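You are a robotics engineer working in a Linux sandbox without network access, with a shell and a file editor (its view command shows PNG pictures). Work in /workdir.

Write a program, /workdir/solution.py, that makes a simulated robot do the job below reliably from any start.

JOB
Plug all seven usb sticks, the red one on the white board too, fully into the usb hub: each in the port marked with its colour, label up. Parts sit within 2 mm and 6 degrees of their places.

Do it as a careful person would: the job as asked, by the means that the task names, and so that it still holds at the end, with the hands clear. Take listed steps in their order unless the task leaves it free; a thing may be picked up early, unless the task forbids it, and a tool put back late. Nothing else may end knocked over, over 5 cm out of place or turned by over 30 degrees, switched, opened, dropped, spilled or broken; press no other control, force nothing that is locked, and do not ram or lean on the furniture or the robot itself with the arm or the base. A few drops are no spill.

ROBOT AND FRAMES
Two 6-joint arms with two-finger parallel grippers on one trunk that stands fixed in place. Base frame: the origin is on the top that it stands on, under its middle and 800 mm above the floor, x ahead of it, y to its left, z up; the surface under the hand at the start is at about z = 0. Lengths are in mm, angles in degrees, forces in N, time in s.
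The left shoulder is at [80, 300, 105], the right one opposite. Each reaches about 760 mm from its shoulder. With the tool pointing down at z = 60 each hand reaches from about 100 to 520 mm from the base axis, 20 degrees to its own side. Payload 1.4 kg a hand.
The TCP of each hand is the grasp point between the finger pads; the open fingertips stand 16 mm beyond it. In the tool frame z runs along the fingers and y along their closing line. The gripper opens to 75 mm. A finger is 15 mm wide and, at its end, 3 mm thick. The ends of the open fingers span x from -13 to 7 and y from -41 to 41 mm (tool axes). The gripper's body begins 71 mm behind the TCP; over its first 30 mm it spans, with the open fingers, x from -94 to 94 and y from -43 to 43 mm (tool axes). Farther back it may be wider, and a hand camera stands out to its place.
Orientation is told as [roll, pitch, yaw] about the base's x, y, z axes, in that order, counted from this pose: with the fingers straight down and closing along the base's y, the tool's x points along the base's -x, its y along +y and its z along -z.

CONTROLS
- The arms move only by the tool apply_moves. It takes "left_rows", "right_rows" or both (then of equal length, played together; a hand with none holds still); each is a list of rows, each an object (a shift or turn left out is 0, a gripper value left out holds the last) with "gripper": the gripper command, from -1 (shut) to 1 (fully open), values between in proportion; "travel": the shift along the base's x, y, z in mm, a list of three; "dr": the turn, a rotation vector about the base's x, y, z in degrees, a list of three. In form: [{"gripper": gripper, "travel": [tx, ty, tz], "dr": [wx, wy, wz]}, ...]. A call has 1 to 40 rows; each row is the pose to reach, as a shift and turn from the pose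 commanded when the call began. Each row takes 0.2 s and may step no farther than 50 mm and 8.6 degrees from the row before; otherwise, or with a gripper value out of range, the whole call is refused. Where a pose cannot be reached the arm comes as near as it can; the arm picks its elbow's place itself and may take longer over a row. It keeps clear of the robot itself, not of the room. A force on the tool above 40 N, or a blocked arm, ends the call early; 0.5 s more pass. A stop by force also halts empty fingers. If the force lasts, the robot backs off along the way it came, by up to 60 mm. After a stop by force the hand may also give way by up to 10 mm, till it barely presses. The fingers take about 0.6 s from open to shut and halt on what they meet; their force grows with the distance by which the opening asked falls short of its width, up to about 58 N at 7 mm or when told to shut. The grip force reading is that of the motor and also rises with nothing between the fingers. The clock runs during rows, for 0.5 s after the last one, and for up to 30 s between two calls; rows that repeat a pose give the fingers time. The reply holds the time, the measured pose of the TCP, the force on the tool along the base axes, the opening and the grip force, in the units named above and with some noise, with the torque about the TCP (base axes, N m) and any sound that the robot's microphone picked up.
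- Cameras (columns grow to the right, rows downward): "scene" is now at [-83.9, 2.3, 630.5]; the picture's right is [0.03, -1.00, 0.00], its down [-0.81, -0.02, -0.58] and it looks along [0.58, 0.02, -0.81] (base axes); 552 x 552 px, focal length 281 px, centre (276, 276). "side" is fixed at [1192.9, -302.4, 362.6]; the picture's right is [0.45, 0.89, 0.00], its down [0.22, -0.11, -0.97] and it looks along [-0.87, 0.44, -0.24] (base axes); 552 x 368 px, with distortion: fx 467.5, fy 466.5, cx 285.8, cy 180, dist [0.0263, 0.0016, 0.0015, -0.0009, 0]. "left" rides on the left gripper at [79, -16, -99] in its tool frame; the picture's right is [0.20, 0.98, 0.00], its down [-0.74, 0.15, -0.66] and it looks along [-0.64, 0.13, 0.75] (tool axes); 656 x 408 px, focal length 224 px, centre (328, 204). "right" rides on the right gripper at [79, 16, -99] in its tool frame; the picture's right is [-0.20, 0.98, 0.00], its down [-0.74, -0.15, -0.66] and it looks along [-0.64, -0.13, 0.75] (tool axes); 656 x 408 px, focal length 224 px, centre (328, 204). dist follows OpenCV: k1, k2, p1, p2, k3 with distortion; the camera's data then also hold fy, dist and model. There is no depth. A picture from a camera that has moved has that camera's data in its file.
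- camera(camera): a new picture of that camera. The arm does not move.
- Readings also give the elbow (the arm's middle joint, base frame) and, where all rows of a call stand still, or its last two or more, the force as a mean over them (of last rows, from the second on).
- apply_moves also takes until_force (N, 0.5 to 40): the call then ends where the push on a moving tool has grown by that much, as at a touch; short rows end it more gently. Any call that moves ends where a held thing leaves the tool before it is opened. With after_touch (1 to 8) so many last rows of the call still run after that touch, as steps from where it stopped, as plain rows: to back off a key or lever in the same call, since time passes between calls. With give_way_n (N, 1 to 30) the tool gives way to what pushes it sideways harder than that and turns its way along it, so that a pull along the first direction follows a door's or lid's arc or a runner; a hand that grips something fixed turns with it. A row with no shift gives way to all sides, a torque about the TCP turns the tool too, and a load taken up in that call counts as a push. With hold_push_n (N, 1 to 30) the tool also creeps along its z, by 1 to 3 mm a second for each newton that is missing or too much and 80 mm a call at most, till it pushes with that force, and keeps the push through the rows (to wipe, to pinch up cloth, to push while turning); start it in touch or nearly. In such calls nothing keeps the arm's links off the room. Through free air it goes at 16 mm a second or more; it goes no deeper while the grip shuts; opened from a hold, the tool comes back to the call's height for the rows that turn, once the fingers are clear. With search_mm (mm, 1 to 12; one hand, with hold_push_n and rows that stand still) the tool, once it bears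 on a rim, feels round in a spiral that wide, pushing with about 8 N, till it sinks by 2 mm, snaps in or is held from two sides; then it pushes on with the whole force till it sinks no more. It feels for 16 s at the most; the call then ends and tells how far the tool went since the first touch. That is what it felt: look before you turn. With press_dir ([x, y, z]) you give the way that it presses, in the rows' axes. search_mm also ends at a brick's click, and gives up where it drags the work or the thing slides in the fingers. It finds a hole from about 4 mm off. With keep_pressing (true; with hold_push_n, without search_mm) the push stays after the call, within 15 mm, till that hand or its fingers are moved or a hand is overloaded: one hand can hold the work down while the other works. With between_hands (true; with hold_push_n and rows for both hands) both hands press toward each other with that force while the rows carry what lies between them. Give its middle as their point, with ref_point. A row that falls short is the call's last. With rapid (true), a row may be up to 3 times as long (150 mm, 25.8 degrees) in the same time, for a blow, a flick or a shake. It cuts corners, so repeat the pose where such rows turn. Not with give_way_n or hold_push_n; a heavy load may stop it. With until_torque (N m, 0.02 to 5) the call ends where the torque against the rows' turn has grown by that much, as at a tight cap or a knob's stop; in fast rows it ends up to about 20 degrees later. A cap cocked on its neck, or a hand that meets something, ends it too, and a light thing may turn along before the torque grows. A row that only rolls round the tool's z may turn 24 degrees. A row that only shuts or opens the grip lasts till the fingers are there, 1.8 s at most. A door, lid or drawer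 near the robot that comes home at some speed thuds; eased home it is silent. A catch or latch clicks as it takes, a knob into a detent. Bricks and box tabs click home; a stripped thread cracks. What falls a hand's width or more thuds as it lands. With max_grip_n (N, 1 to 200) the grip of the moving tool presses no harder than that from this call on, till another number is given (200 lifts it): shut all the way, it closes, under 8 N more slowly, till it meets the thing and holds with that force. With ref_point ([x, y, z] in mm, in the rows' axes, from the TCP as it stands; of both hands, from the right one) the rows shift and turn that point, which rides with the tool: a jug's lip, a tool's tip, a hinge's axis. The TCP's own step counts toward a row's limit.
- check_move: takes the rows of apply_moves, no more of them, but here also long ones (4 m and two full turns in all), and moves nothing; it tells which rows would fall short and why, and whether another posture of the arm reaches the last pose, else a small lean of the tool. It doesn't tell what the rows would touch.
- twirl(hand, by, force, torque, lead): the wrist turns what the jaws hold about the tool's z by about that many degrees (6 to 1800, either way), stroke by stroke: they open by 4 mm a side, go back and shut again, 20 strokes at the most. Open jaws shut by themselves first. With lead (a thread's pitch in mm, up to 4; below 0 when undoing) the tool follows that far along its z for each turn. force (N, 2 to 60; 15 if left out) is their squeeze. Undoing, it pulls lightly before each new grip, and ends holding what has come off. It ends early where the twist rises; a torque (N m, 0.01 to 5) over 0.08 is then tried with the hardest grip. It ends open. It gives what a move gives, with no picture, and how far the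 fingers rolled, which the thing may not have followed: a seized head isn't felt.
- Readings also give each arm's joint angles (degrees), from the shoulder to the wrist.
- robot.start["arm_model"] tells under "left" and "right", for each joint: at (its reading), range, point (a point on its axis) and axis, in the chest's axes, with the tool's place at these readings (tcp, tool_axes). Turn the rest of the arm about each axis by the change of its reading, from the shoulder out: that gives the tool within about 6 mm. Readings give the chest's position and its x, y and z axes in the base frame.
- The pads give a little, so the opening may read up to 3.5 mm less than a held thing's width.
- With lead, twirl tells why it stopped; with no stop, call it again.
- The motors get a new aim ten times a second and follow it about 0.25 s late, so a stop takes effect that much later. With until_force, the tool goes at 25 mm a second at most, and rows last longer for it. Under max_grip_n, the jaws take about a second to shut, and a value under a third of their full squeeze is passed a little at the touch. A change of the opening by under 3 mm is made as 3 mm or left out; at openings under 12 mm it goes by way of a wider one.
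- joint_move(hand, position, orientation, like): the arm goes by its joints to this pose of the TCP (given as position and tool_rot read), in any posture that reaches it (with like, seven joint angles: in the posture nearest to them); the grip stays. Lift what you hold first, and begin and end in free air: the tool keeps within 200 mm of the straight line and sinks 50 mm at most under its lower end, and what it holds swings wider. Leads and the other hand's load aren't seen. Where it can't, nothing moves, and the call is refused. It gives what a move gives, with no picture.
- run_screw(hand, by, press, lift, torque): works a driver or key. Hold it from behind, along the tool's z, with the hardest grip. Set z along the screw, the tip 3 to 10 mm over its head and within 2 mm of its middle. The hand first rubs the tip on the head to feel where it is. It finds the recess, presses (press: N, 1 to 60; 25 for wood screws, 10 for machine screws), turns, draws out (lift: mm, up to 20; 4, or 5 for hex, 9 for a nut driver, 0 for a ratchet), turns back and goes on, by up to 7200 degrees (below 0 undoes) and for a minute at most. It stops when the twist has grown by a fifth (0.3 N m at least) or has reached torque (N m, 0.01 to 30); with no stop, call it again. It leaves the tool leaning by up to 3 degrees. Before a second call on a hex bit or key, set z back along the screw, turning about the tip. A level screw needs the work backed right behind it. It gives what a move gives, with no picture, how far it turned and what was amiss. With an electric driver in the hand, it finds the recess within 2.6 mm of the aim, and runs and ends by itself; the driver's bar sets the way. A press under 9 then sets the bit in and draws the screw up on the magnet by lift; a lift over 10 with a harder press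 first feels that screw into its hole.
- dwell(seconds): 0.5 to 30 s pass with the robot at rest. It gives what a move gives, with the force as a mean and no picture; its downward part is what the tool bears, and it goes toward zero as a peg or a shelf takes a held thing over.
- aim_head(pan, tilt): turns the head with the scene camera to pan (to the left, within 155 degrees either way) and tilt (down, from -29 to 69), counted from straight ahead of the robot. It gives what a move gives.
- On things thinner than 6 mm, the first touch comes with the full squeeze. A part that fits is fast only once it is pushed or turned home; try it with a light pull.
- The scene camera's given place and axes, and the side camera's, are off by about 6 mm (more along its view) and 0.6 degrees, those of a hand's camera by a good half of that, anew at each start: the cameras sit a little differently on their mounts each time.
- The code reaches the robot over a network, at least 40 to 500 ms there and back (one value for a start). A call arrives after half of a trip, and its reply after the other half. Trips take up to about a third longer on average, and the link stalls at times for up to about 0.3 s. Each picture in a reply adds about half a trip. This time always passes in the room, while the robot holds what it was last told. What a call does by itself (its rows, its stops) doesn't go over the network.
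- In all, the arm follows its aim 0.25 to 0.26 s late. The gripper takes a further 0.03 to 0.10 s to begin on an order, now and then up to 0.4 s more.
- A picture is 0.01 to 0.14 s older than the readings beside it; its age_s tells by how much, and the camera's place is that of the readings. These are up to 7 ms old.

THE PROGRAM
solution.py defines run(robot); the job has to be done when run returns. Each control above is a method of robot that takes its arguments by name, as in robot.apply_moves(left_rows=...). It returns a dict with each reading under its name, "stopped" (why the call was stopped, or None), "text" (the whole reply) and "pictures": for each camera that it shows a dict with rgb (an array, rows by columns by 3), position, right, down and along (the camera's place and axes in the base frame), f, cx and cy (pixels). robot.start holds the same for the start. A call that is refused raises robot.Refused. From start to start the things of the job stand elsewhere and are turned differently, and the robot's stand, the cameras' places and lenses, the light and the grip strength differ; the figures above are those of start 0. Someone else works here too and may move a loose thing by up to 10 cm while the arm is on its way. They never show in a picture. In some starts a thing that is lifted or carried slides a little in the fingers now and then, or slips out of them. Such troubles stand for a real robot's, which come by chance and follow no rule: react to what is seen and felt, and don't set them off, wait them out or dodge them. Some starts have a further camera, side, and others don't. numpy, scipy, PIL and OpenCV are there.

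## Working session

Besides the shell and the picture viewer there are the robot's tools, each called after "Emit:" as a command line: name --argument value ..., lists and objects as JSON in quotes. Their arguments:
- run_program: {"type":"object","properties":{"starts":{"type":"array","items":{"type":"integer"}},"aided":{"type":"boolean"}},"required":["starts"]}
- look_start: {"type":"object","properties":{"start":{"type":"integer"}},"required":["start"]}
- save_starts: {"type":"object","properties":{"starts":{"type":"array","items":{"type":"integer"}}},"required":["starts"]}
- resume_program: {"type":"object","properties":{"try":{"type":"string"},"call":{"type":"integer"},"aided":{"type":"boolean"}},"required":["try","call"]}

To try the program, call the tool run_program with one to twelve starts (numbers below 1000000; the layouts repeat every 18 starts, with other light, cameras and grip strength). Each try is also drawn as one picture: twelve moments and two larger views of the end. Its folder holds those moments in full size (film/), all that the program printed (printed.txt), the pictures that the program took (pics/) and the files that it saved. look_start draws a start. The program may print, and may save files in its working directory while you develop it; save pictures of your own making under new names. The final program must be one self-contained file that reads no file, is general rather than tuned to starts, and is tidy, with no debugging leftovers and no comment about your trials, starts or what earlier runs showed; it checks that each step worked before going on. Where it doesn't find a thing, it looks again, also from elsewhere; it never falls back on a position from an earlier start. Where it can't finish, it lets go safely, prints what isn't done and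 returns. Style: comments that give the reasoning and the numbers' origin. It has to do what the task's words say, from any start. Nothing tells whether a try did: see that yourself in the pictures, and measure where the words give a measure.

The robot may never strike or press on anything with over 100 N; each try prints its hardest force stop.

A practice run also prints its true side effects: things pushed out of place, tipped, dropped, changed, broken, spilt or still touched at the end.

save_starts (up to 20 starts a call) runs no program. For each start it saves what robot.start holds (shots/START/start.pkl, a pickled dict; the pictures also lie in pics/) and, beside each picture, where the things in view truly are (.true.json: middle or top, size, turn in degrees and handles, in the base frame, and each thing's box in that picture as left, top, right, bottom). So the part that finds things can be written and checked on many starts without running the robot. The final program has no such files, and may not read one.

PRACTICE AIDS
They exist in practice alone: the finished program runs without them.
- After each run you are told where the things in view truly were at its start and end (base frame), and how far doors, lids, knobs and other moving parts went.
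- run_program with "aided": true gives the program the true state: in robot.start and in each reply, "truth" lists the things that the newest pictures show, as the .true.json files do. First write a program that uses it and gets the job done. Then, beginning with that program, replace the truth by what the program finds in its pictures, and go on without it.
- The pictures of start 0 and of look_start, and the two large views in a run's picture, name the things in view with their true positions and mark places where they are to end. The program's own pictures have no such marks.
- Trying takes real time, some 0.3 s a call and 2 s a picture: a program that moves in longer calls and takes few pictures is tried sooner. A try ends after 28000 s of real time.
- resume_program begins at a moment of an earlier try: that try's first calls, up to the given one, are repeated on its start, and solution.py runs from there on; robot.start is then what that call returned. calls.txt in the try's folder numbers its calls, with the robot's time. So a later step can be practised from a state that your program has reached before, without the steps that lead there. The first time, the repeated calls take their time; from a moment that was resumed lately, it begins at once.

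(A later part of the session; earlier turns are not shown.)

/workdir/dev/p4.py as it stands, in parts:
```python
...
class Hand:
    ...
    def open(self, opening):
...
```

```bash
cd /workdir; cat dev/p5.py
```

```text
# ---------------------------------------------------------------------------- planning

PUSH = 18.0  # N; these plugs are home at about 14
ON_HUB = HUB_SIZE[2] + 4.25  # height of the middle of a stick that lies on the hub
# The table, and the trunk's foot, clamp and post as the hand cameras show them, with 5 mm to spare.
SURROUNDINGS = [(frame((0, 0, -100)), (2000, 2000, 100), 0),
                *((frame(), (0, 0, height), radius) for radius, height in ((65, 45), (52, 80), (30, 600)))]
FOOT_PLATE = (36, 100, 21)  # half sizes of the plate that an arm stands on


def hand_points(opening):
    """Points along the edges of both fingers and of the gripper's body, and on the camera."""
    roots = np.array([(10, 0, -55), (10, 23, -55), (-50, 0, -38), (-50, 12, -38)])
    fronts = np.array([(-92, 0, -47), (-92, 23, -47)])
    edges = [np.linspace(a, b, 8).reshape(-1, 3) for a, b in ((BLADE[:4], BLADE[4:]), (BLADE[4:], roots), (roots[2:], fronts))]
    body = [(-94, y, z) for y in (-43, -14, 14, 43) for z in (-71, -101)]
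    return np.vstack([*fingers(np.vstack(edges), opening), body, (94, -25, -85), (94, 0, -85), (94, 25, -85)])


def clearance(tools, opening, blocks):
    """How far the hand keeps from some blocks, for a stack of tool poses.

    A block is a frame, three half sizes and a radius by which its outline is widened.
    """
    def distance(beyond):
        return np.linalg.norm(np.maximum(beyond, 0), axis=-1) + np.minimum(beyond.max(-1), 0)

    least, points = np.full(tools.shape[:-2], np.inf), hand_points(opening)
    for T, half, radius in blocks:
        beyond = np.abs(carry_each(inv(T) @ tools, points)) - half
        outline = distance(beyond[..., :2]) - radius
        least = np.minimum(least, distance(np.stack([outline, beyond[..., 2]], -1)).min(-1))
    return least


def stick_block(S):
    return S @ frame((STICK_MIDDLE, 0, 0)), ((BODY_LENGTH + PLUG_LENGTH) / 2, BODY_HALF_WIDTH, BODY_HALF_HEIGHT), 0


class Grip:
    """A way to hold a stick; pose is the tool's pose in the stick's frame.

    At turn 0 the fingers' wedges point toward the plug, at 180 toward the tail, and at 90 either
    way the fingers close on the stick's ends. A rolled grip pinches two opposite long edges of
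    the body, which friction holds up to about 45 degrees. It lets the wrist stand aside where
    a port lies close in front of the arm's foot. Where even the fingers have no room there, they
    hold the stick some mm farther ahead, and may then get it only part way in. A stick that lies
    close to an arm's foot is taken by whichever end is farther from it.
    """

    def __init__(self, turn, pitch, roll=0, ahead=0):
        self.roll, self.endwise = roll, abs(turn) == 90
        self.part_way = roll != 0 and ahead > 0 and pitch > -20
        self.opening, self.release = (75, 70) if self.endwise else (30, 27) if roll else (40, 28)
        self.widths = (50, 60) if self.endwise else (16, 23)
        # At turn 0 the hold is just so far back that the wedges stay off the hub's upper edge.
        x = STICK_MIDDLE if self.endwise else -17 if turn else np.clip(-34 - pitch / 2 - abs(roll) / 5, -37, -31)
        # The fingertips' rounded ends touch the ground 1.5 mm before their outlines would.
        depth = 2 + 0.15 * abs(roll) if roll else BODY_HALF_HEIGHT - 1.25
        tool = tool_frame((0, 0, 0), 0, pitch, turn)
        pad = carry(tool, TIP - (pitch / 10, 0, 0))
        tool[:3, 3] = x + ahead - pad[0], -pad[1], -depth - carry(tool, BLADE)[:, 2].min()
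        self.pose = frame(roll=roll) @ tool
        self.cost = (abs(pitch + 8) / 80 + abs(roll) / 40 + max(0, abs(roll) - 36) / 10 + abs(ahead) / 20
                     + 0.6 * self.endwise + 0.5 * self.part_way)
        self.name = (turn, pitch, roll) + (ahead,) * bool(ahead)  # DEV


GRIPS = ([Grip(turn, pitch) for turn in (0, 180, 90, -90) for pitch in (18, 6, -8, -18, -28, -36, -42)]
         + [Grip(0, pitch, side * roll) for side in (1, -1) for roll in (16, 24, 31) for pitch in (-14, -7, 0, 6)]
         + [Grip(0, pitch, side * roll) for side in (1, -1) for roll in (35, 38, 41, 43.5, 46) for pitch in (0, 6)]
         + [Grip(0, pitch, 24, ahead) for pitch, ahead in ((-21, 8), (-14, 8), (-14, 11))]
         + [Grip(turn, pitch, 0, ahead) for turn, ahead in ((0, 15), (0, 29), (180, 9), (180, -16)) for pitch in (27, 18, 6, -8)])


class Planner:
    """Finds the cheapest series of carries that takes a stick to its port.

    No one grip serves for every stick, and neither arm reaches everywhere, so a stick may be
    put down on the hub's top, a place known to be clear, and taken again another way. Costs
    count in carries; a row of them holds one for each hand and grip.
    """

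    def __init__(self, hub):
        self.hub = hub
        self.ways = [(hand, grip) for hand in hub.hands for grip in GRIPS]
        self.doubts, self.reachable = {}, set()
        ys = np.arange(-135, 136, 30)
        # The stick's weight acts about 19 mm behind its front face.
        flat = [frame((HUB_SIZE[0] / 2, y, ON_HUB), yaw=yaw) @ frame((19, 0, 0)) for y in ys for yaw in range(0, 360, 30)]
        # For a rolled grip the tail lies aslant over the front edge, so that one finger can pass below it.
        edge = [frame((0, y - 10 * np.sign(yaw), ON_HUB), yaw=yaw) @ frame((27, 0, 0)) for y in ys for yaw in (-55, -45, 45)]
        self.places = hub.pose @ np.array(flat + edge)
        self.costs = self.reach_costs(self.places) + self.room_costs(self.places, [])
        self.costs[len(flat):] += np.tile((0.3, 0.15, 0.15), len(ys))[:, None]

    def reach_costs(self, sticks):
        """Rows of costs for being near the limits of an arm."""
        tools, rows = sticks[:, None] @ np.array([grip.pose for grip in GRIPS]), []
        for hand in self.hub.hands:
            q, miss = hand.joints_for(tools)
            slack = np.minimum(q - hand.chain.low, hand.chain.high - q)
            camera = (tools @ hand.mount)[..., :2, 3]
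            cost = (np.maximum(0, 1 - slack / 12) ** 2).sum(-1) + [grip.cost for grip in GRIPS]
            # The camera must keep about 100 mm from the arm's foot and 60 from the trunk.
            for centre, room in ((hand.chain.foot, 135), ((0, 0), 95)):
                cost += np.maximum(0, room - np.linalg.norm(camera - centre, axis=-1)) / 60
            cost += np.maximum(0, -hand.outward * tools[..., 1, 3]) / 250
            # The robot judges by its readings whether the arm clears the trunk's post, and they can be 20 mm off.
            joints = hand.chain.forward(q + hand.bend(q))[1][..., 2:, :2]
            from_post = np.linalg.norm(np.linspace(joints[..., :-1, :], joints[..., 1:, :], 9), axis=-1).min((0, -1))
            rows.append(np.where((miss < 0.5) & (from_post > 68), cost + np.maximum(0, 100 - from_post) / 40, np.inf))
        return np.hstack(rows)

    def room_costs(self, sticks, others, ported=False):
        """Rows of costs for coming near the table, the trunk, the hub and other sticks."""
        hub = self.hub.pose @ frame((HUB_SIZE[0] / 2, 0, 0)), (HUB_SIZE[0] / 2, HUB_SIZE[1] / 2, HUB_SIZE[2]), 0
        plates = [(frame((*hand.chain.foot, 0)), FOOT_PLATE, 0) for hand in self.hub.hands]
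        blocks, rooms = [*SURROUNDINGS, *plates, hub, *map(stick_block, others)], []
        for grip in GRIPS:
            if ported:
                rooms.append(clearance(sticks @ frame((-7 * grip.part_way, 0, 0)) @ grip.pose, grip.release, blocks))
            else:
                # Level fingertips are meant to touch what the stick lies on, so they count as lifted a little.
                rooms.append(clearance(raised(sticks @ grip.pose, 0 if grip.roll else 5), grip.opening, blocks))
        room = np.stack(rooms, -1)
        return np.tile(np.where(room > 0, np.maximum(0, 1 - room / 4.5) * 0.7, np.inf), 2)

    def source(self, S, others):
        """The name of the place where a stick lies, and its row of costs."""
        for k, place in enumerate(self.places):
            if np.linalg.norm(middle_of(place) - middle_of(S)) < 6 and abs(wrap(heading(place) - heading(S))) < 8:
                return k, self.costs[k]
        # Far from the hub an arm's heights can be 10 mm off; no stick lies below the table.
        level = raised(S, max(0, BODY_HALF_HEIGHT - S[2, 3]))
        row = (self.reach_costs(S[None]) + self.room_costs(level[None], others))[0]
        # Wide open fingers may meet something unknown; rolled ones would meet what the stick lies on.
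        row += [np.inf if grip.roll else 2.0 * grip.endwise for _, grip in self.ways]
        return tuple(np.round(np.r_[middle_of(S)[:2] / 15, heading(S) / 15])), row

    def port_costs(self, seat, others):
        row = (self.reach_costs(seat[None]) + self.room_costs(seat[None], others, True))[0]
        row[[grip.endwise or grip.pose[0, 0] > 0 for _, grip in self.ways]] = np.inf
        return row

    def way_to_port(self, colour, others):
        """The best hand and grip for a stick that is in its port."""
        seat = self.hub.pose @ self.hub.port(colour)
        row = self.port_costs(seat, others) + self.doubts.get((colour, "again"), 0)
        row[[grip.part_way for _, grip in self.ways]] = np.inf
        for way in np.argsort(row)[:np.isfinite(row).sum()]:
            if self.in_reach(*self.ways[way], seat, 8):
                return self.ways[way]
        raise Trouble("no hand gets to the port")

    def doubt(self, place, hand, grip, cost=1.5):
        """Makes a way of holding less likely to be chosen again at a place."""
        self.doubts.setdefault(place, np.zeros(len(self.ways)))[self.ways.index((hand, grip))] += cost

    def plan(self, S, colour, others, ready=None):
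        """The first carry as (hand, grip, from where, to where, pose there), or None if there is no way.

        The places are named as in source, and a port by its colour. The carry ready, for
        which a hand is already over the stick, is preferred.
        """
        seat = self.hub.pose @ self.hub.port(colour)
        start, first = self.source(S, others)
        names, poses = [*range(len(self.places)), start, colour], [*self.places, S, seat]
        rows = np.vstack([self.costs, first, self.port_costs(seat, others)])
        rows[-2] -= [0.4 * (way == ready) for way in self.ways]
        for other in others:
            if other[2, 3] > 35:
                rows[:-2][np.linalg.norm(self.places[:, :3, 3] - other[:3, 3], axis=1) < 110] = np.inf
        while True:
            carries = self.cheapest(rows + [self.doubts.get(name, np.zeros(len(self.ways))) for name in names])
            if carries is None:
                return None
            # The robot's own check has the last word; the port is the likeliest to fail it.
            stops = [(node, way) for way, *nodes in carries for node in nodes][::-1]
            for node, way in stops:
                if (names[node], way) not in self.reachable:
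                    if not self.in_reach(*self.ways[way], poses[node], (names[node] == colour) * (PLUG_LENGTH + 7)):
                        note("   blocked", names[node], self.ways[way][0].side, self.ways[way][1].name, quiet=True)  # DEV
                        self.doubt(names[node], *self.ways[way], np.inf)
                        break
                    self.reachable.add((names[node], way))
            else:
                note("  plan", [(self.ways[w][0].side, self.ways[w][1].name, names[b] if b == len(names) - 1 else show(inv(self.hub.pose) @ poses[b])[[1, 5]].round().tolist()) for w, a, b in carries], quiet=True)  # DEV
                way, _, end = carries[0]
                return (*self.ways[way], start, names[end], poses[end])

    @staticmethod
    def cheapest(rows):
        """The carries (way, from, to) that lead from the last row but one to the last, five at most."""
        total, steps = np.full(len(rows), np.inf), []
        total[-2] = 0
        for _ in range(5):
            taken = total[:, None] + rows + 1
            brought = taken.min(0) + rows
            total = brought.min(1)
            steps.append((taken.argmin(0), brought.argmin(1), total[-1]))
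            total[-2:] = np.inf
        count = int(np.argmin([cost for _, _, cost in steps]))
        if not np.isfinite(steps[count][2]):
            return None
        carries, end = [], len(rows) - 1
        for origins, ways, _ in steps[count::-1]:
            carries.insert(0, (ways[end], origins[ways[end]], end))
            end = carries[0][1]
        return carries

    def in_reach(self, hand, grip, S, stroke):
        """Whether the robot gets to S with some play to all sides; at a port, from stroke mm before it."""
        spots = [(-stroke, 0), (6 - stroke, 4), (6 - stroke, -4)] if stroke else [(-3, 0), (0, 3), (0, -3)]
        tools = S @ np.array([frame((x, y, 0)) for x, y in (*spots, (3, 0))]) @ grip.pose
        path = hand.joints_for(tools)[0]
        if stroke:
            path = np.vstack([path, path[-1] + hand.lead(path[-1], S[:3, 3], PUSH * S[:3, 0])])
        else:
            path = np.vstack([path, hand.line(back(S @ grip.pose, 70), start=path[-1])])
        # The other arm may be what is in the way.
        return (hand.route(tools[0], path) is not None
                or hand.partner.park() and hand.route(tools[0], path) is not None)
```

```bash
cd /workdir; sed -n 1,260p dev/p6.py
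```

```text
# ---------------------------------------------------------------------------- the job

# Where a hand looks out over its half of the table: bearing, radius and turn as in Hand.at_station.
LOOKOUTS = ((10, 400, 10), (0, 260, -100), (-20, 300, 10), (-40, 260, -90), (-60, 300, 10))
# A plug slides in freely for 5 mm, resists from there on, and snaps home from about 8 mm.
SEATED = 11.2
UP = np.array([0.0, 0.0, 1.0])
PLUG_TIP = frame((PLUG_LENGTH, 0, 0))


class Lost(Trouble):
    """A stick is not where it was thought to be."""


class Moved(Trouble):
    """A stick was moved while the hand came down to it."""


def lying(S):
    return stick_at(middle_of(S), heading(S))


def recognise(view, S, colour, turn, least):
    """The pose of a stick that lies at the height of S, within 13 pixels and turn degrees of it, or None."""
    guesses = [inv(view.pose) @ stick_at(middle_of(S), heading(S) + k * turn) for k in (-1, 0, 1)]
    score, T = max((match_stick(view, T, colour, 13, True) for T in guesses), key=lambda match: match[0])
    fit = fit_stick(view, T, colour, at_known_distance(T, (5, 5, 5, 0.7, 0.7, 4))) if score > least else None
    keep("inspect", view, colour=colour, S=S, fit=fit)  # DEV
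    note("  inspect", colour, round(score, 2), fit and (round(fit[2], 2), offset(inv(S) @ view.pose @ fit[0]).round(1)), quiet=True)  # DEV
    if fit is None:
        return None
    found = lying(view.pose @ fit[0])
    return along_sight(found, view.pose[:3, 3], UP, S[2, 3] - found[2, 3])


def tip_in(port, S):
    """Where the tip of the plug is in a port's frame."""
    return (inv(port) @ S @ PLUG_TIP)[:3, 3]


def on_axis(port, depth):
    """The pose of a stick that is in line with a port, its tip at some depth."""
    return port @ frame((depth - PLUG_LENGTH, 0, 0))


def pitched(S, x, pitch):
    """A stick's pose, pitched about the point x of its axis."""
    return S @ frame((x, 0, 0), pitch=pitch) @ frame((-x, 0, 0))


class Job:
    def __init__(self, robot):
        self.robot = robot
        self.hands = [Hand(robot, side) for side in ("left", "right")]
        self.hands[0].partner, self.hands[1].partner = self.hands[::-1]
        # sticks holds the poses as far as known; depths holds those sticks that were let go in their ports.
        self.sticks, self.depths, self.leads, self.views = {}, {}, {}, []
        self.surveys, self.searches = 0, dict.fromkeys(COLOURS, 0)

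    def scene(self):
        picture = self.robot.camera(camera="scene")["pictures"]["scene"]
        return View(picture, camera_pose(picture))

    def others(self, colour):
        return [S for name, S in self.sticks.items() if name != colour]

    def seated(self, colour):
        return self.depths.get(colour, 0) > SEATED

    def measure_hub(self):
        found = find_hub(self.scene())
        for pan, tilt in ((0, 55), (20, 50), (-20, 50), (0, 68)):
            if found is None:
                for hand in self.hands:
                    hand.park()
                self.robot.aim_head(pan=pan, tilt=tilt)
                found = find_hub(self.scene())
        if found is None:
            raise Trouble("the hub was not found")
        self.hub = HubSurvey(self.hands, *found)
        for hand in self.hands:
            if not (self.hub.calibrate(hand) or self.hub.calibrate(hand)):
                raise Trouble(f"the {hand.side} hand's camera does not make out the hub")
        self.planner = Planner(self.hub)

    # ------------------------------------------------------------------------ finding sticks

    def survey(self):
        """Pictures of the whole table, each time from somewhat different places."""
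        shift = (0, 9, -9)[self.surveys % 3]
        self.surveys += 1
        for hand in self.hands:
            hand.park()
        self.views, self.leads = [self.scene()], {}
        for hand in self.hands:
            for bearing, radius, turn in LOOKOUTS:
                with contextlib.suppress(Trouble):
                    # Nearly shut fingers hide least.
                    hand.travel(hand.at_station(bearing + shift, radius + shift, 135, -5, turn), 20)
                    self.views.append(hand.look())
            hand.park()
        for view in self.views: keep("survey", view)  # DEV

    def blind(self):
        return [self.hub.corners, *(carry(self.sticks[colour], stick_corners(2)) for colour in self.depths)]

    def leads_for(self, colour):
        """The places where the survey shows something like this stick, likeliest first."""
        if colour not in self.leads:
            found = []
            for view in self.views:
                camera = view.pose[:3, 3]
                for x, y in itertools.product((130, 370, 610), (-330, -90, 150, 390)):
                    # The white board, 13 mm thick, lies far out on the left.
                    centre = np.array([x, y, 17 if x > 500 and y > 0 else 4])
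                    # Beyond 5.5 mm a pixel a stick is only a speck.
                    if np.sum((camera - centre) ** 2) / (view.f * camera[2]) < 5.5:
                        found += find_sticks(view, colour, centre, 125, self.blind())
                # Later on a stick may also have fallen onto the hub.
                for y in (-85, 85) * (self.surveys > 1):
                    found += [(score, S) for score, S in find_sticks(view, colour, carry(self.hub.pose, (25, y, ON_HUB)), 90)
                              if score > 0.66 and self.hub.is_under(S)]
            groups = []
            for score, S in sorted(found, key=lambda entry: -entry[0]):
                group = next((g for g in groups if np.linalg.norm(middle_of(g[1]) - middle_of(S)) < 35), None)
                if group is None:
                    groups.append(group := [0.0, S])
                group[0] += max(0.0, score - 0.4) ** 2
            groups.sort(key=lambda g: -g[0])
            self.leads[colour] = [S for weight, S in groups[:3] if weight > max(0.03, 0.25 * groups[0][0])]
            note("leads", colour, [(round(w, 2), *middle_of(S)[:2].round().tolist(), round(heading(S))) for w, S in groups[:3]], quiet=True)  # DEV
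        return self.leads[colour]

    def search(self, colour):
        """The next place to look for a stick; where none is left, the table is surveyed anew."""
        if not self.leads_for(colour) and self.searches[colour] < 3:
            self.searches[colour] += 1
            self.survey()
        if not self.leads_for(colour):
            raise Lost("it is nowhere to be seen")
        return self.leads[colour].pop(0)

    def spot(self, hand, colour):
        """Finds a stick from 70 mm above where it should be; it may have been moved by 100 mm."""
        view, middle = hand.look(), middle_of(self.sticks[colour])
        keep("spot", view, colour=colour, S=self.sticks[colour])  # DEV
        if middle[2] > 35:
            # Among the hub's labels only the pattern on a stick's own top is sure to stand out.
            found = recognise(view, self.sticks[colour], colour, 8, 0.48)
            if found is not None:
                return found
        for level, blind in ((4 if middle[2] > 35 else middle[2], self.blind()), (ON_HUB, ())):
            for score, S in find_sticks(view, colour, (*middle[:2], level), 125, blind):
                if score < 0.52 or level > 35 and not self.hub.is_under(S):
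                    continue
                fit = fit_stick(view, inv(view.pose) @ S, colour, within((8, 8, 1 if level > 35 else 4, 1, 1, 6)))
                note("  spot", colour, round(score, 2), (middle_of(S) - middle).round(), round(wrap(heading(S) - heading(self.sticks[colour]))), fit and (round(fit[1], 2), round(fit[2], 2), colour_of(view, fit[0], colour), round(match_stick(view, fit[0], colour, 2, True)[0], 2)), quiet=True)  # DEV
                if fit is None or colour_of(view, fit[0], colour) != colour:
                    continue
                close = match_stick(view, fit[0], colour, 2, True)[0]
                if colour == "white":
                    # Shadows and the hub's labels can look like this stick, but they lack its lettering.
                    sure = fit[1] > 0.35 and close > 0.5
                else:
                    sure = fit[2] < 0.65 and (score > 0.62 or close > 0.7)
                if sure:
                    return lying(view.pose @ fit[0])
        raise Lost("it is not where it seemed to be")

    def inspect(self, hand, colour):
        """The pose of the stick that lies just below the fingertips, and the camera's place."""
        view, S = hand.look(), self.sticks[colour]
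        camera = view.pose[:3, 3]
        found = recognise(view, along_sight(S, camera, UP, ON_HUB - S[2, 3]) if S[2, 3] > 35 else S, colour, 4, 0.38)
        if found is None:
            raise Moved("it is no longer under the hand")
        return found, camera

    def see_hub(self, view, S):
        """The hub's pose as it shows behind a stick at S. Between the two, the arm's errors cancel."""
        view = copy.deepcopy(view)
        for stick in (S, *(self.sticks[colour] for colour in self.depths)):
            view.hide(inv(view.pose) @ stick, stick_corners(1.5), 2)
        seen = fit_hub(view, inv(view.pose) @ self.hub.pose, self.hub.marks, 16)
        note("    hub", seen and (round(seen[2], 1), (carry(view.pose @ seen[0] @ inv(self.hub.pose), S[:3, 3]) - S[:3, 3]).round(1), turn_of(view.pose @ seen[0] @ inv(self.hub.pose)).round(1)), quiet=True)  # DEV
        return self.hub.pose if seen is None else view.pose @ seen[0]

    def see_load(self, hand, colour, grip):
        """Checks that the stick is still held and measures how. Returns the view and the hub's pose."""
        if not grip.widths[0] < hand.opening < grip.widths[1]:
            raise Trouble("the stick has slipped")
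        view, S = hand.look(), hand.pose @ hand.held
        prior = inv(view.pose) @ S
        # In a rolled grip the stick tips by a few degrees as it is lifted.
        fit = fit_stick(view, prior, colour, at_known_distance(prior, (2, 1.5, 2, 1.5, 4 if grip.roll else 1, 1.5)))
        # A stick that slides in the fingers also turns between the pads. That is believed only if it fits clearly better.
        score, T = max((match_stick(view, pitched(prior, grip.pose[0, 3], pitch), colour, 12, True) for pitch in (0, -12, 12)),
                       key=lambda match: match[0])
        slid = None  # DEV
        if score > 0.45 and np.abs(gap(T, prior)).max() > 1.5:
            slid = fit_stick(view, T, colour, at_known_distance(prior, (5, 2, 5, 2, 8, 2)), prior)
            if slid is not None and slid[2] < (0.75 if fit is None else fit[2] - 0.05):
                fit = slid
        keep("load", view, colour=colour, S=S, fit=fit, held=hand.held)  # DEV
        note("  load", colour, round(score, 2), slid and (round(slid[2], 2), fit is slid), fit and (round(fit[2], 2), offset(inv(prior) @ fit[0]).round(1)), quiet=fit is None or fit is not slid)  # DEV
        if fit is not None:
            hand.held = inv(hand.pose) @ view.pose @ fit[0]
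        return view, self.see_hub(view, hand.pose @ hand.held)

    def see_depth(self, view, hub, colour, depths):
        """How deep a stick is in its port; it is looked for near the given depths. None if it is not there."""
        port = inv(view.pose) @ hub @ self.hub.port(colour)
        # A plug that is only part way in may hang.
        guesses = [pitched(on_axis(port, depth), PLUG_LENGTH - depth, pitch) for depth in depths
                   for pitch in ((0,) if depth > 10 else (0, -8, -16))]
        matches = [match_stick(view, T, colour, 2, True) for T in guesses]
        best = int(np.argmax([score for score, _ in matches]))
        fit = fit_stick(view, matches[best][1], colour, within((3, 0.4, 0.3, 1, 1.5, 1)), guesses[best])
        keep("depth", view, colour=colour, S=view.pose @ guesses[best], fit=fit)  # DEV
        note("  depth", colour, round(matches[best][0], 2), best, fit and (round(fit[2], 2), offset(inv(port) @ fit[0] @ PLUG_TIP).round(1)), quiet=True)  # DEV
        return tip_in(port, fit[0])[0] if fit is not None and matches[best][0] > 0.3 else None

    # ------------------------------------------------------------------------ handling sticks

    def approach(self, colour):
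        """Brings a hand over a stick, set for its next carry, and returns that carry."""
        ready = None
        for attempt in range(5):
            guess = self.sticks[colour]
            step = self.planner.plan(guess, colour, self.others(colour), ready)
            if step is None:
                raise Lost("there is no way to take it to its port")
            hand, grip = step[:2]
            over = back(guess @ grip.pose, 70)
            if (hand, grip) == ready and np.abs(gap(over, hand.pose)).max() < 20:
                return step
            hand.partner.park()
            try:
                hand.travel(over, grip.opening)
            except Trouble as trouble:  # DEV
                note("!! approach", colour, hand.side, grip.name, str(trouble)[:80])  # DEV
                self.planner.doubt(step[2], hand, grip)
                continue
            self.sticks[colour], ready = self.spot(hand, colour), (hand, grip)
            # Views from two postures disagree by a few mm, which must not change the plan to and fro.
            if np.abs(gap(self.sticks[colour], guess)).max() < 6 + 3 * attempt:
                return step
        raise Trouble("it does not stay in one place")

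    def feel_ground(self, hand, grip, S):
        """How much higher than thought a stick lies, from touching the ground beside it with some 4 N."""
        for press in (5, 11, 17):
            hand.glide(raised(S @ grip.pose, -press), 6)
            rise = (carry(hand.pose, TIP) - carry(S @ grip.pose, TIP))[2]
            note("  ground", press, round(rise, 1), "z", round(S[2, 3] + rise, 1), hand.force, quiet=True)  # DEV
            if rise > 2.5 - press:
                hand.follow(hand.line(raised(S @ grip.pose, rise + 3)))
                return rise
```

```bash
cd /workdir; sed -n 260,500p dev/p6.py; cat dev/rec.py; cat dev/ed.py dev/n.sh dev/mk.sh
```

```text
                return rise
        raise Trouble("the fingers find no ground")

    def grasp(self, hand, grip, S, press):
        """Goes down to a stick, press mm beyond touching what it lies on, and shuts gently on it."""
        hand.glide(raised(S @ grip.pose, -press), 8)
        # The fingers centre and straighten the stick; the other errors of the hold remain.
        error = offset(inv(S @ grip.pose) @ hand.pose)
        # A sudden squeeze would twist the stick out of a steeply rolled grip.
        hand.close((5, 13, 20, 27, 36) if abs(grip.roll) > 32 else (5, 15, 200))
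        note("  grasp", error.round(1), hand.opening, hand.force, quiet=True)  # DEV
        if not grip.widths[0] < hand.opening < grip.widths[1]:
            raise Trouble(f"the fingers shut to {hand.opening} mm")
        hand.held = inv(grip.pose @ nudge(error * (1, 0, 1, 0, 1, 0)))

    def pick_up(self, hand, colour, grip):
        for _ in range(3):
            guess = self.sticks[colour]
            hand.settle(back(guess @ grip.pose, 24))
            S, camera = self.inspect(hand, colour)
            self.sticks[colour] = S
            if np.abs(gap(S, guess)).max() < 5:
                break
        if S[2, 3] < 35:
            S = self.sticks[colour] = along_sight(S, camera, UP, self.feel_ground(hand, grip, S))
        self.grasp(hand, grip, S, 0 if grip.roll else 1)
        hand.follow(hand.line(raised(hand.pose, 15), 6))

    def put_down(self, hand, colour, grip, place):
        hand.travel(raised(place @ inv(hand.held), 20))
        hand.settle(raised(place @ inv(hand.held), 12))
        hub = self.see_load(hand, colour, grip)[1]
        self.set_down(hand, grip, hub @ inv(self.hub.pose) @ place)
        self.sticks[colour] = place

    def set_down(self, hand, grip, S):
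        hand.glide(raised(S @ inv(hand.held), -1.5), 5)
        note("  set", gap(S @ inv(hand.held), hand.pose).round(1), hand.force, quiet=True)  # DEV
        self.let_go(hand, grip)

    def let_go(self, hand, grip):
        hand.open(grip.release)
        hand.creep(hand.line(back(hand.true_pose(hand.aim), 24), 6))

    def press(self, hand, port, steps):
        """Leads the held plug's tip through steps of (depth, y, z, push in N, shake) at a port."""
        steps = np.array(steps, float)
        tips = np.array([port @ frame(step[:3]) for step in steps])
        q = hand.joints_for(tips @ inv(hand.held @ PLUG_TIP), hand.q)[0]
        hand.creep(q + hand.lead(q, port[:3, 3], steps[:, 3:4] * port[:3, 0]) + steps[:, 4:] * SHAKE)

    def touch_face(self, hand, colour, grip, port, beside):
        """Rests the plug's tip on the hub, half beside the mouth. Returns the port's pose.

        The touch tells the stick's distance from the camera, which the picture alone does not.
        """
        self.press(hand, port, [(depth, beside, 0, push, (-1) ** k) for k, (depth, push) in enumerate(
            ((-4, 0), (-2, 0), (0, 0), (1, 0), (2, 0.5), (2, 1), (2, 1.5), (2, 2), (2, 2)))] + [(2, beside, 0, 2, 0)])
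        view, hub = self.see_load(hand, colour, grip)
        port, S = hub @ self.hub.port(colour), hand.pose @ hand.held
        T = inv(view.pose) @ along_sight(S, view.pose[:3, 3], port[:3, 0], -tip_in(port, S)[0])
        fit = fit_stick(view, T, colour, within((0.15, 1, 2, 1, 2, 1)))
        hand.held = inv(hand.pose) @ view.pose @ (T if fit is None else fit[0])
        note("  touch", colour, tip_in(port, S).round(1), offset(inv(port) @ hand.pose @ hand.held @ PLUG_TIP).round(1), "grip", offset(grip.pose @ hand.held).round(1), hand.force, quiet=True)  # DEV
        return port

    def enter(self, hand, colour, grip):
        """Works the plug into the mouth of its port, and returns the port's pose.

        The mouth takes the plug from about 1 mm off, and friction keeps the arm from being so
        exact. So the tip is rubbed to and fro over the mouth under a push of 2 N.
        """
        port = self.hub.pose @ self.hub.port(colour)
        # The arm has more room on the side away from its foot.
        side = np.sign(port[1, 3] - hand.chain.foot[1])
        hand.travel(raised(on_axis(port, -7), 40) @ inv(hand.held))
        port = self.see_load(hand, colour, grip)[1] @ self.hub.port(colour)
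        hand.creep(hand.line(on_axis(port, -8) @ frame((0, 3 * side, 0)) @ inv(hand.held), 10))
        for attempt in range(4):
            hand.settle(on_axis(port, -5) @ frame((0, 5 * side, 0)) @ inv(hand.held), tolerance=1.5)
            port = self.touch_face(hand, colour, grip, port, 5 * side)
            k = np.arange(31 + 15 * attempt)
            across = side * (5 + attempt / 2) * np.cos(k * np.pi / 3)
            upward = (3.5 + attempt / 2) * np.sin(2 * np.pi * k / k[-1])
            rub = [(2, y, z, 1.3 + attempt / 3, 0.7 * (-1) ** i) for i, (y, z) in enumerate(zip(across, upward))]
            self.press(hand, port, rub + [(3, 0, 0, 3, shake) for shake in (1, -1, 1, -1, 0)])
            held, felt = hand.held, tip_in(port, hand.pose @ hand.held)
            seen = tip_in(self.see_load(hand, colour, grip)[1] @ self.hub.port(colour), hand.pose @ hand.held)
            hand.held = held
            note("  swept", colour, felt.round(1), seen.round(1), hand.force, quiet=attempt < 2)  # DEV
            if felt[0] + seen[0] < 2 * 2.3 or np.abs(seen[1:]).max() > 4.5:
                self.press(hand, port, [(depth, 0, 0, 0, (-1) ** depth) for depth in range(1, -7, -1)])
                # A plug that does not come away from the hub is in the mouth after all.
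                note("  drawn back", tip_in(port, hand.pose @ held).round(1), quiet=True)  # DEV
                if tip_in(port, hand.pose @ held)[0] < -2.5:
                    continue
            # Plug and port are now in line, so the plug's place is the best measure of the port's.
            return port @ frame(felt * (0, 1, 1))
        raise Trouble("the plug does not find the port")

    def push_home(self, hand, colour, grip, port, pushes):
        """Pushes the plug in, with one force after the other till it feels home, and lets go."""
        depth = 8 if grip.part_way else PLUG_LENGTH
        for push in pushes:
            # Push and release share a call: an arm that ends a call far behind its aim counts as blocked.
            forces = np.r_[np.linspace(2, push, 10), [push] * 5, np.linspace(push, 0, 12)]
            try:
                self.press(hand, port, [(depth, 0, 0, force, (-1) ** k * (force > 0)) for k, force in enumerate(forces)])
            except Trouble as trouble:
                note("   !! push", trouble)  # DEV
                self.press(hand, port, [(tip_in(port, hand.pose @ hand.held)[0], 0, 0, 0, shake) for shake in (1, -1, 0)])
            felt = tip_in(port, hand.pose @ hand.held)[0]
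            note("  pushed", colour, push, tip_in(port, hand.pose @ hand.held).round(1), hand.force, quiet=True)  # DEV
            # Once the push is off, the motors tell 10 to 12 mm for a plug that is home.
            if felt > 9.7:
                break
        if felt < 5:
            raise Trouble("the plug does not go in far enough to stay")
        self.depths[colour], self.sticks[colour] = 5, self.hub.pose @ self.hub.port(colour)
        self.let_go(hand, grip)

    def check_port(self, hand, colour):
        """Looks how deep a stick that was let go sits in its port."""
        view = hand.look()
        depth = self.see_depth(view, self.see_hub(view, self.sticks[colour]), colour, (4, 7, 10, 13))
        note(colour, "in", depth and round(depth, 1), hand.side, quiet=(depth or 0) > SEATED)  # DEV
        if depth is None:
            del self.depths[colour]
            self.sticks[colour] = raised(on_axis(self.sticks[colour], -15), 4 - PORT_Z)
        else:
            self.depths[colour] = depth

    def push_again(self, colour):
        """Takes hold of a stick that is only part way in its port, and pushes it home."""
        port = self.hub.pose @ self.hub.port(colour)
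        hand, grip = self.planner.way_to_port(colour, self.others(colour))
        hand.partner.park()
        hand.travel(back(on_axis(port, self.depths[colour]) @ grip.pose, 45), grip.release)
        hand.settle(back(on_axis(port, self.depths[colour]) @ grip.pose, 24))
        self.check_port(hand, colour)
        if colour in self.depths and not self.seated(colour):
            try:
                self.grasp(hand, grip, on_axis(port, self.depths[colour]), 1)
                self.push_home(hand, colour, grip, port, (PUSH + 2,))
            except Trouble:
                self.let_go(hand, grip)
            self.planner.doubt((colour, "again"), hand, grip, 0.3)
            self.check_port(hand, colour)

    def recover(self, hand, colour, grip):
        """After trouble: a stick that is still held goes back where it was taken from."""
        if colour in self.depths or hand.held is None:
            self.let_go(hand, grip)
        elif hand.opening < 5:
            # It fell out on the way, so most likely it lies below the hand.
            self.sticks[colour], self.leads[colour] = stick_at((*hand.pose[:2, 3], 4), heading(hand.pose @ hand.held)), []
            self.let_go(hand, grip)
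        else:
            port = self.hub.pose @ self.hub.port(colour)
            if np.linalg.norm(tip_in(port, hand.pose @ hand.held)) < 15:
                self.press(hand, port, [(-8, 0, 0, force, 0) for force in (0, -1.5, -3, -1.5, 0)])
            hand.travel(raised(self.sticks[colour] @ inv(hand.held), 12))
            self.set_down(hand, grip, self.sticks[colour])

    def carry_on(self, colour):
        """One carry of a stick toward its port."""
        hand, grip, start, place, pose = self.approach(colour)
        note(colour, hand.side, grip.name, "to", place, quiet=True)  # DEV
        try:
            self.pick_up(hand, colour, grip)
            if place == colour:
                port = self.enter(hand, colour, grip)
                self.push_home(hand, colour, grip, port, (PUSH / 2,) if grip.part_way else (PUSH, PUSH + 2))
                self.check_port(hand, colour)
            else:
                self.put_down(hand, colour, grip, pose)
        except Trouble as trouble:
            note("!!", colour, hand.side, grip.name, place, str(trouble)[:110])  # DEV
            if not isinstance(trouble, Moved):
                self.planner.doubt(start if hand.held is None else place, hand, grip, 0.6)
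            self.recover(hand, colour, grip)

    def plug(self, colour):
        for _ in range(8):
            if self.seated(colour):
                return
            try:
                if colour in self.depths:
                    self.push_again(colour)
                else:
                    if colour not in self.sticks:
                        self.sticks[colour] = self.search(colour)
                    self.carry_on(colour)
            except Lost as trouble:
                note("!! lost", colour, trouble)  # DEV
                self.sticks.pop(colour, None)
            except Trouble as trouble:
                note("!! trouble", colour, str(trouble)[:110])  # DEV

    def run(self):
        self.measure_hub()
        self.survey()
        for colour in COLOURS:
            if self.leads_for(colour):
                self.sticks[colour] = self.leads[colour].pop(0)

        def under_ports(colour):
            x, y, _ = carry(inv(self.hub.pose), middle_of(self.sticks.get(colour, frame((1000, 0, 0)))))
            return -120 < x < 0 and abs(y) < HUB_SIZE[1] / 2 + 40

        # Sticks that lie in front of the hub go first, before plugged ones stand out over them.
        for colour in sorted(self.hub.order, key=under_ports, reverse=True):
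            self.plug(colour)
        self.planner.doubts.clear()
        for colour in self.hub.order:
            self.plug(colour)


def run(robot):
    robot = Recorder(robot)  # DEV
    job = Job(robot)
    try:
        job.run()
    except Trouble as trouble:
        print("Stopped:", trouble)
    except BaseException:  # DEV
        robot.save(); raise  # DEV
    for hand in job.hands:
        with contextlib.suppress(Trouble):
            hand.park()
    missing = [colour for colour in COLOURS if not job.seated(colour)]
    print("Not plugged in: " + ", ".join(missing) if missing else "All seven sticks are plugged in.")
    print({c[:2]: round(float(d), 1) for c, d in job.depths.items()})  # DEV
    robot.save()  # DEV


# dev only
import pickle, time
np.set_printoptions(suppress=True, linewidth=190)
REC = None
class Recorder:
    def __init__(self, robot):
        global REC
        REC = self
        self._r = robot; self.start = robot.start; self.Refused = robot.Refused; self.log = [('start', {}, robot.start)]
        self.spent = {}; self.n = {}; self.kept = []; self.lines = []; self.shots = 0; self.loud = 0; self.calls = 0; self.t = 0; self.truth = None; self.t0 = time.time()
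    def __getattr__(self, name):
        f = getattr(self._r, name)
        def call(**k):
            t=time.time(); o = f(**k); self.spent[name]=self.spent.get(name,0)+time.time()-t; self.n[name]=self.n.get(name,0)+1; self.calls += name != 'check_move'; self.t = o.get('t', self.t)
            if name == 'camera': self.shots += 1; self.truth = o.get('truth')
            self.log.append((name, k, {**{a: b for a, b in o.items() if a != 'pictures'}, 'call': self.calls,
                                       'pictures': {c: {a: b for a, b in p.items() if a != 'rgb'} for c, p in o.get('pictures', {}).items()}}))
            return o
        return call
    def save(self):
        print('real', round(time.time() - self.t0), 'cpu', round(time.process_time()), 'sim', round(self.t), 'loud', self.loud)
        pickle.dump(self.log, open('log.pkl', 'wb')); pickle.dump(self.kept, open('kept.pkl', 'wb')); open('notes.txt', 'w').write('\n'.join(self.lines) + '\n')
def note(*a, quiet=False):
    line = ' '.join(map(str, a)).replace('np.float64', '').replace('array', '')
    REC.lines.append('%4d %5.0f ' % (REC.calls, REC.t) + line)
    if not quiet:
        REC.loud += 1
        if REC.loud < 12: print(REC.calls, line[:120])
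def keep(tag, view, **data):
    REC.kept.append(dict(data, tag=tag, call=view.call, truth=view.truth, pose=view.pose, f=view.f, centre=view.centre, hidden=cv2.imencode('.png', view.hidden)[1]))
_init = View.__init__
def _view(self, *a):
    _init(self, *a); self.call, self.truth = REC.calls, REC.truth
View.__init__ = _view
def rpy(T): return Rotation.from_matrix(T[:3, :3]).as_euler('xyz', degrees=True)
def show(T): return np.r_[T[:3, 3], rpy(T)].round(2)
import re
def sub(path, old, new, count=1):
    s=open(path).read()
    assert s.count(old)>=1, (path, old[:60])
    assert count!=1 or s.count(old)==1, ('many', path, old[:60])
    open(path,'w').write(s.replace(old,new))
def between(path, first, last, new):
    s=open(path).read()
    assert s.count(first)==1,(path,first,s.count(first))
    a=s.index(first); b=s.index(last,a) if last else len(s)
    open(path,'w').write(s[:a]+new+s[b:])
#!/bin/sh
# n.sh run from to [exclude regex]
awk -v a=$2 -v b=$3 '$1>=a && $1<=b' $(ls -d /workdir/runs/$1 /workdir/runs/$1_* 2>/dev/null | head -1)/notes.txt | grep -v -E "${4:-^$}" | sed 's/  */ /g; s/(\[ */[/g; s/\])/]/g' | awk '/ blocked /{s=s" "$4":"substr($5,1,1)$6$7$8;next}{if(s)print " BLOCKED",s;s="";print}' | cut -c1-${W:-190}
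#!/bin/sh
# dev build: mk.sh [extra.py]
cd /workdir; cat dev/p[0-9].py dev/rec.py $1 > solution.py; python3 -c "import solution"
```

```bash
cd /workdir; cat > /tmp/t40.py <<'E'
import pickle,re,collections,glob
c=collections.Counter()
for f in glob.glob('runs/026_*/log.pkl')+glob.glob('runs/024_*/log.pkl'):
    for name,k,o in pickle.load(open(f,'rb')):
        if name=='apply_moves' and 'out of reach' in o['text']:
            l=[l for l in o['text'].split('\n') if 'out of reach' in l]
            rows=k.get('left_rows') or k.get('right_rows')
            print(f[5:17],o['call'],len(rows),l[0][:260])
E
python3 /tmp/t40.py | head -30; cat /tmp/t36.py | head -40; sed -n 1,60p dev/p3.py
```

```text
026_start157 246 8 right hand out of reach, approached as far as the arm can: row 7 (row 7: the arm would meet the robot's body; short by 4.0 mm and 1.0 degrees)
026_start157 247 1 right hand out of reach, approached as far as the arm can: row 1 (row 1: the arm would meet the robot's body; short by 8.0 mm and 1.0 degrees)
026_start140 102 31 left hand out of reach, approached as far as the arm can: row 3 (row 3: the arm would meet the robot's body; short by 3.0 mm and 0.0 degrees)
024_start139 125 2 left hand out of reach, approached as far as the arm can: row 2 (row 2: the arm would meet the robot's body; short by 5.0 mm and 1.0 degrees)
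024_start139 375 10 right hand out of reach, approached as far as the arm can: row 5 (row 5: the arm would meet the robot's body; short by 3.0 mm and 1.0 degrees)
024_start139 376 1 right hand out of reach, approached as far as the arm can: row 1 (row 1: the arm would meet the robot's body; short by 7.0 mm and 1.0 degrees)
024_start143 167 2 right hand out of reach, approached as far as the arm can: row 2 (row 2: the arm would meet the robot's body; short by 7.0 mm and 0.0 degrees)
024_start142 267 4 right hand out of reach, approached as far as the arm can: row 2 (row 2: the arm would meet the robot's body; short by 5.0 mm and 1.0 degrees)
exec(open('/workdir/dev/lib.py').read())
rows=[]
for d in sorted(glob.glob('/workdir/runs/02[24]_*')+glob.glob('/workdir/runs/019_*')):
    for k in pickle.load(open(d+'/kept.pkl','rb')):
        if k['tag']!='load' or not k['truth']:continue
        S=k['S'];t=[x for x in k['truth'] if x['name']=='usb stick']
        if not t:continue
        t=min(t,key=lambda x:np.linalg.norm(x['centre']-middle_of(S)))
        F=k['pose']@k['fit'][0] if k['fit'] else S
        tl=lambda T:np.degrees(np.arccos(T[2,2]))
        rows.append((d[-12:],k['call'],k['colour'],tl(S),tl(F),t.get('tilt',0),middle_of(S)-t['centre'],middle_of(F)-t['centre'],k['fit'][2] if k['fit'] else -1,offset(inv(S)@F)))
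print(len(rows))
a=np.array([r[3:6] for r in rows]);print('prior-truth rms',np.sqrt(((a[:,0]-a[:,2])**2).mean()),'fit',np.sqrt(((a[:,1]-a[:,2])**2).mean()))
for r in rows:
    if abs(r[3]-r[5])>4.5 or abs(r[4]-r[5])>4.5 or np.abs(r[9][:3]).max()>3:print(r[0],r[1],r[2][:3],'tilt prior %.0f fit %.0f true %d'%r[3:6],r[6].round(),r[7].round(),'mis %.2f'%r[8],r[9].round())
print('misfit pct',{c:np.percentile([r[8] for r in rows if r[2]==c],[50,90]).round(2).tolist() for c in COLOURS})


# ---------------------------------------------------------------------------- the sticks

def arc(x, y, half_x, half_y, first, last):
    angles = np.radians(np.linspace(first, last, 9))
    return np.c_[x + half_x * np.cos(angles), y + half_y * np.sin(angles)]


# The pen strokes of the white stick's label, in the stick's frame. That stick has the table's
# colour, so its lettering is most of what there is to see.
LETTERS = (arc(-9.75, 0, 2.25, 2.1, -130, 130), arc(-15.15, 0, 2.3, 2.1, 0, 360),
           np.r_[[(-19.05, 2.1), (-19.05, -2.1)], arc(-20.5, -0.9, 1.9, 1.2, 270, 90), [(-19.05, 0.3)]],
           np.array([(-24.0, -2.1), (-25.55, 0.3), (-25.55, 2.1), (-25.55, 0.3), (-27.1, -2.1)]))
STROKES = np.concatenate([np.stack([line[:-1], line[1:]], 1) for line in LETTERS])


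def paper_of(colour):
    return np.array((1, 0.97, 0.75) if colour == "red" else (1, 1, 1))


def stick_corners(margin=0.0):
    return np.array([(x, y, z) for x in (-BODY_LENGTH - margin, PLUG_LENGTH + margin)
                     for y in (-BODY_HALF_WIDTH - margin, BODY_HALF_WIDTH + margin)
                     for z in (-BODY_HALF_HEIGHT, BODY_HALF_HEIGHT)])


def stick_at(middle, yaw):
    return frame(middle, yaw=yaw) @ frame((-STICK_MIDDLE, 0, 0))


def middle_of(S):
    return carry(S, (STICK_MIDDLE, 0, 0))


class StickDrawing:
    """How much of each pixel the parts of a stick cover, for its pose T in the camera's frame."""

    def __init__(self, T, rays, colour, blur):
        self.level = on_plane(T, rays, 2, 0)
        self.rise = on_plane(T, rays, 2, 1) - self.level
        self.colour, self.blur = colour, blur
        top, low = BODY_HALF_HEIGHT, PLUG_HALF_HEIGHT
        top_edge, plug_top = self.body_edge(top), self.plug_edge(low)
        upper = np.minimum(top_edge, self.body_edge(low))
        whole = np.minimum(upper, np.minimum(self.body_edge(-0.6), self.body_edge(-3.3)))
        plug = np.minimum(plug_top, np.minimum(self.plug_edge(0), self.plug_edge(-low)))
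        self.outline = np.minimum(whole, plug)
        # The body's upper half hides the plug, and the plug hides the body's lower half.
        upper, plug = cover(upper, blur), cover(plug, blur)
        self.plug, self.plug_top = plug * (1 - upper), cover(plug_top, blur) * (1 - upper)
        self.body = upper + (cover(whole, blur) - upper) * (1 - plug)
        self.ground = 1 - self.body - self.plug
        self.top = cover(top_edge + 0.1, blur)
        # The picture's blur in mm, along and across the stick.
        self.smear = [blur * np.median(np.hypot(*np.gradient(c[::2, ::2]))) / 2 for c in self.at(0)]
        x, y = self.at(low)
        self.windows = self.spot(x - 7.4, np.abs(y) - 3.0, 0.85, 0.93) * (1 - upper)
        self.x, self.y = x, y = self.at(top)
        self.hole = self.spot(x + 39.35, y - 3.0, 1.0, 1.0)
```

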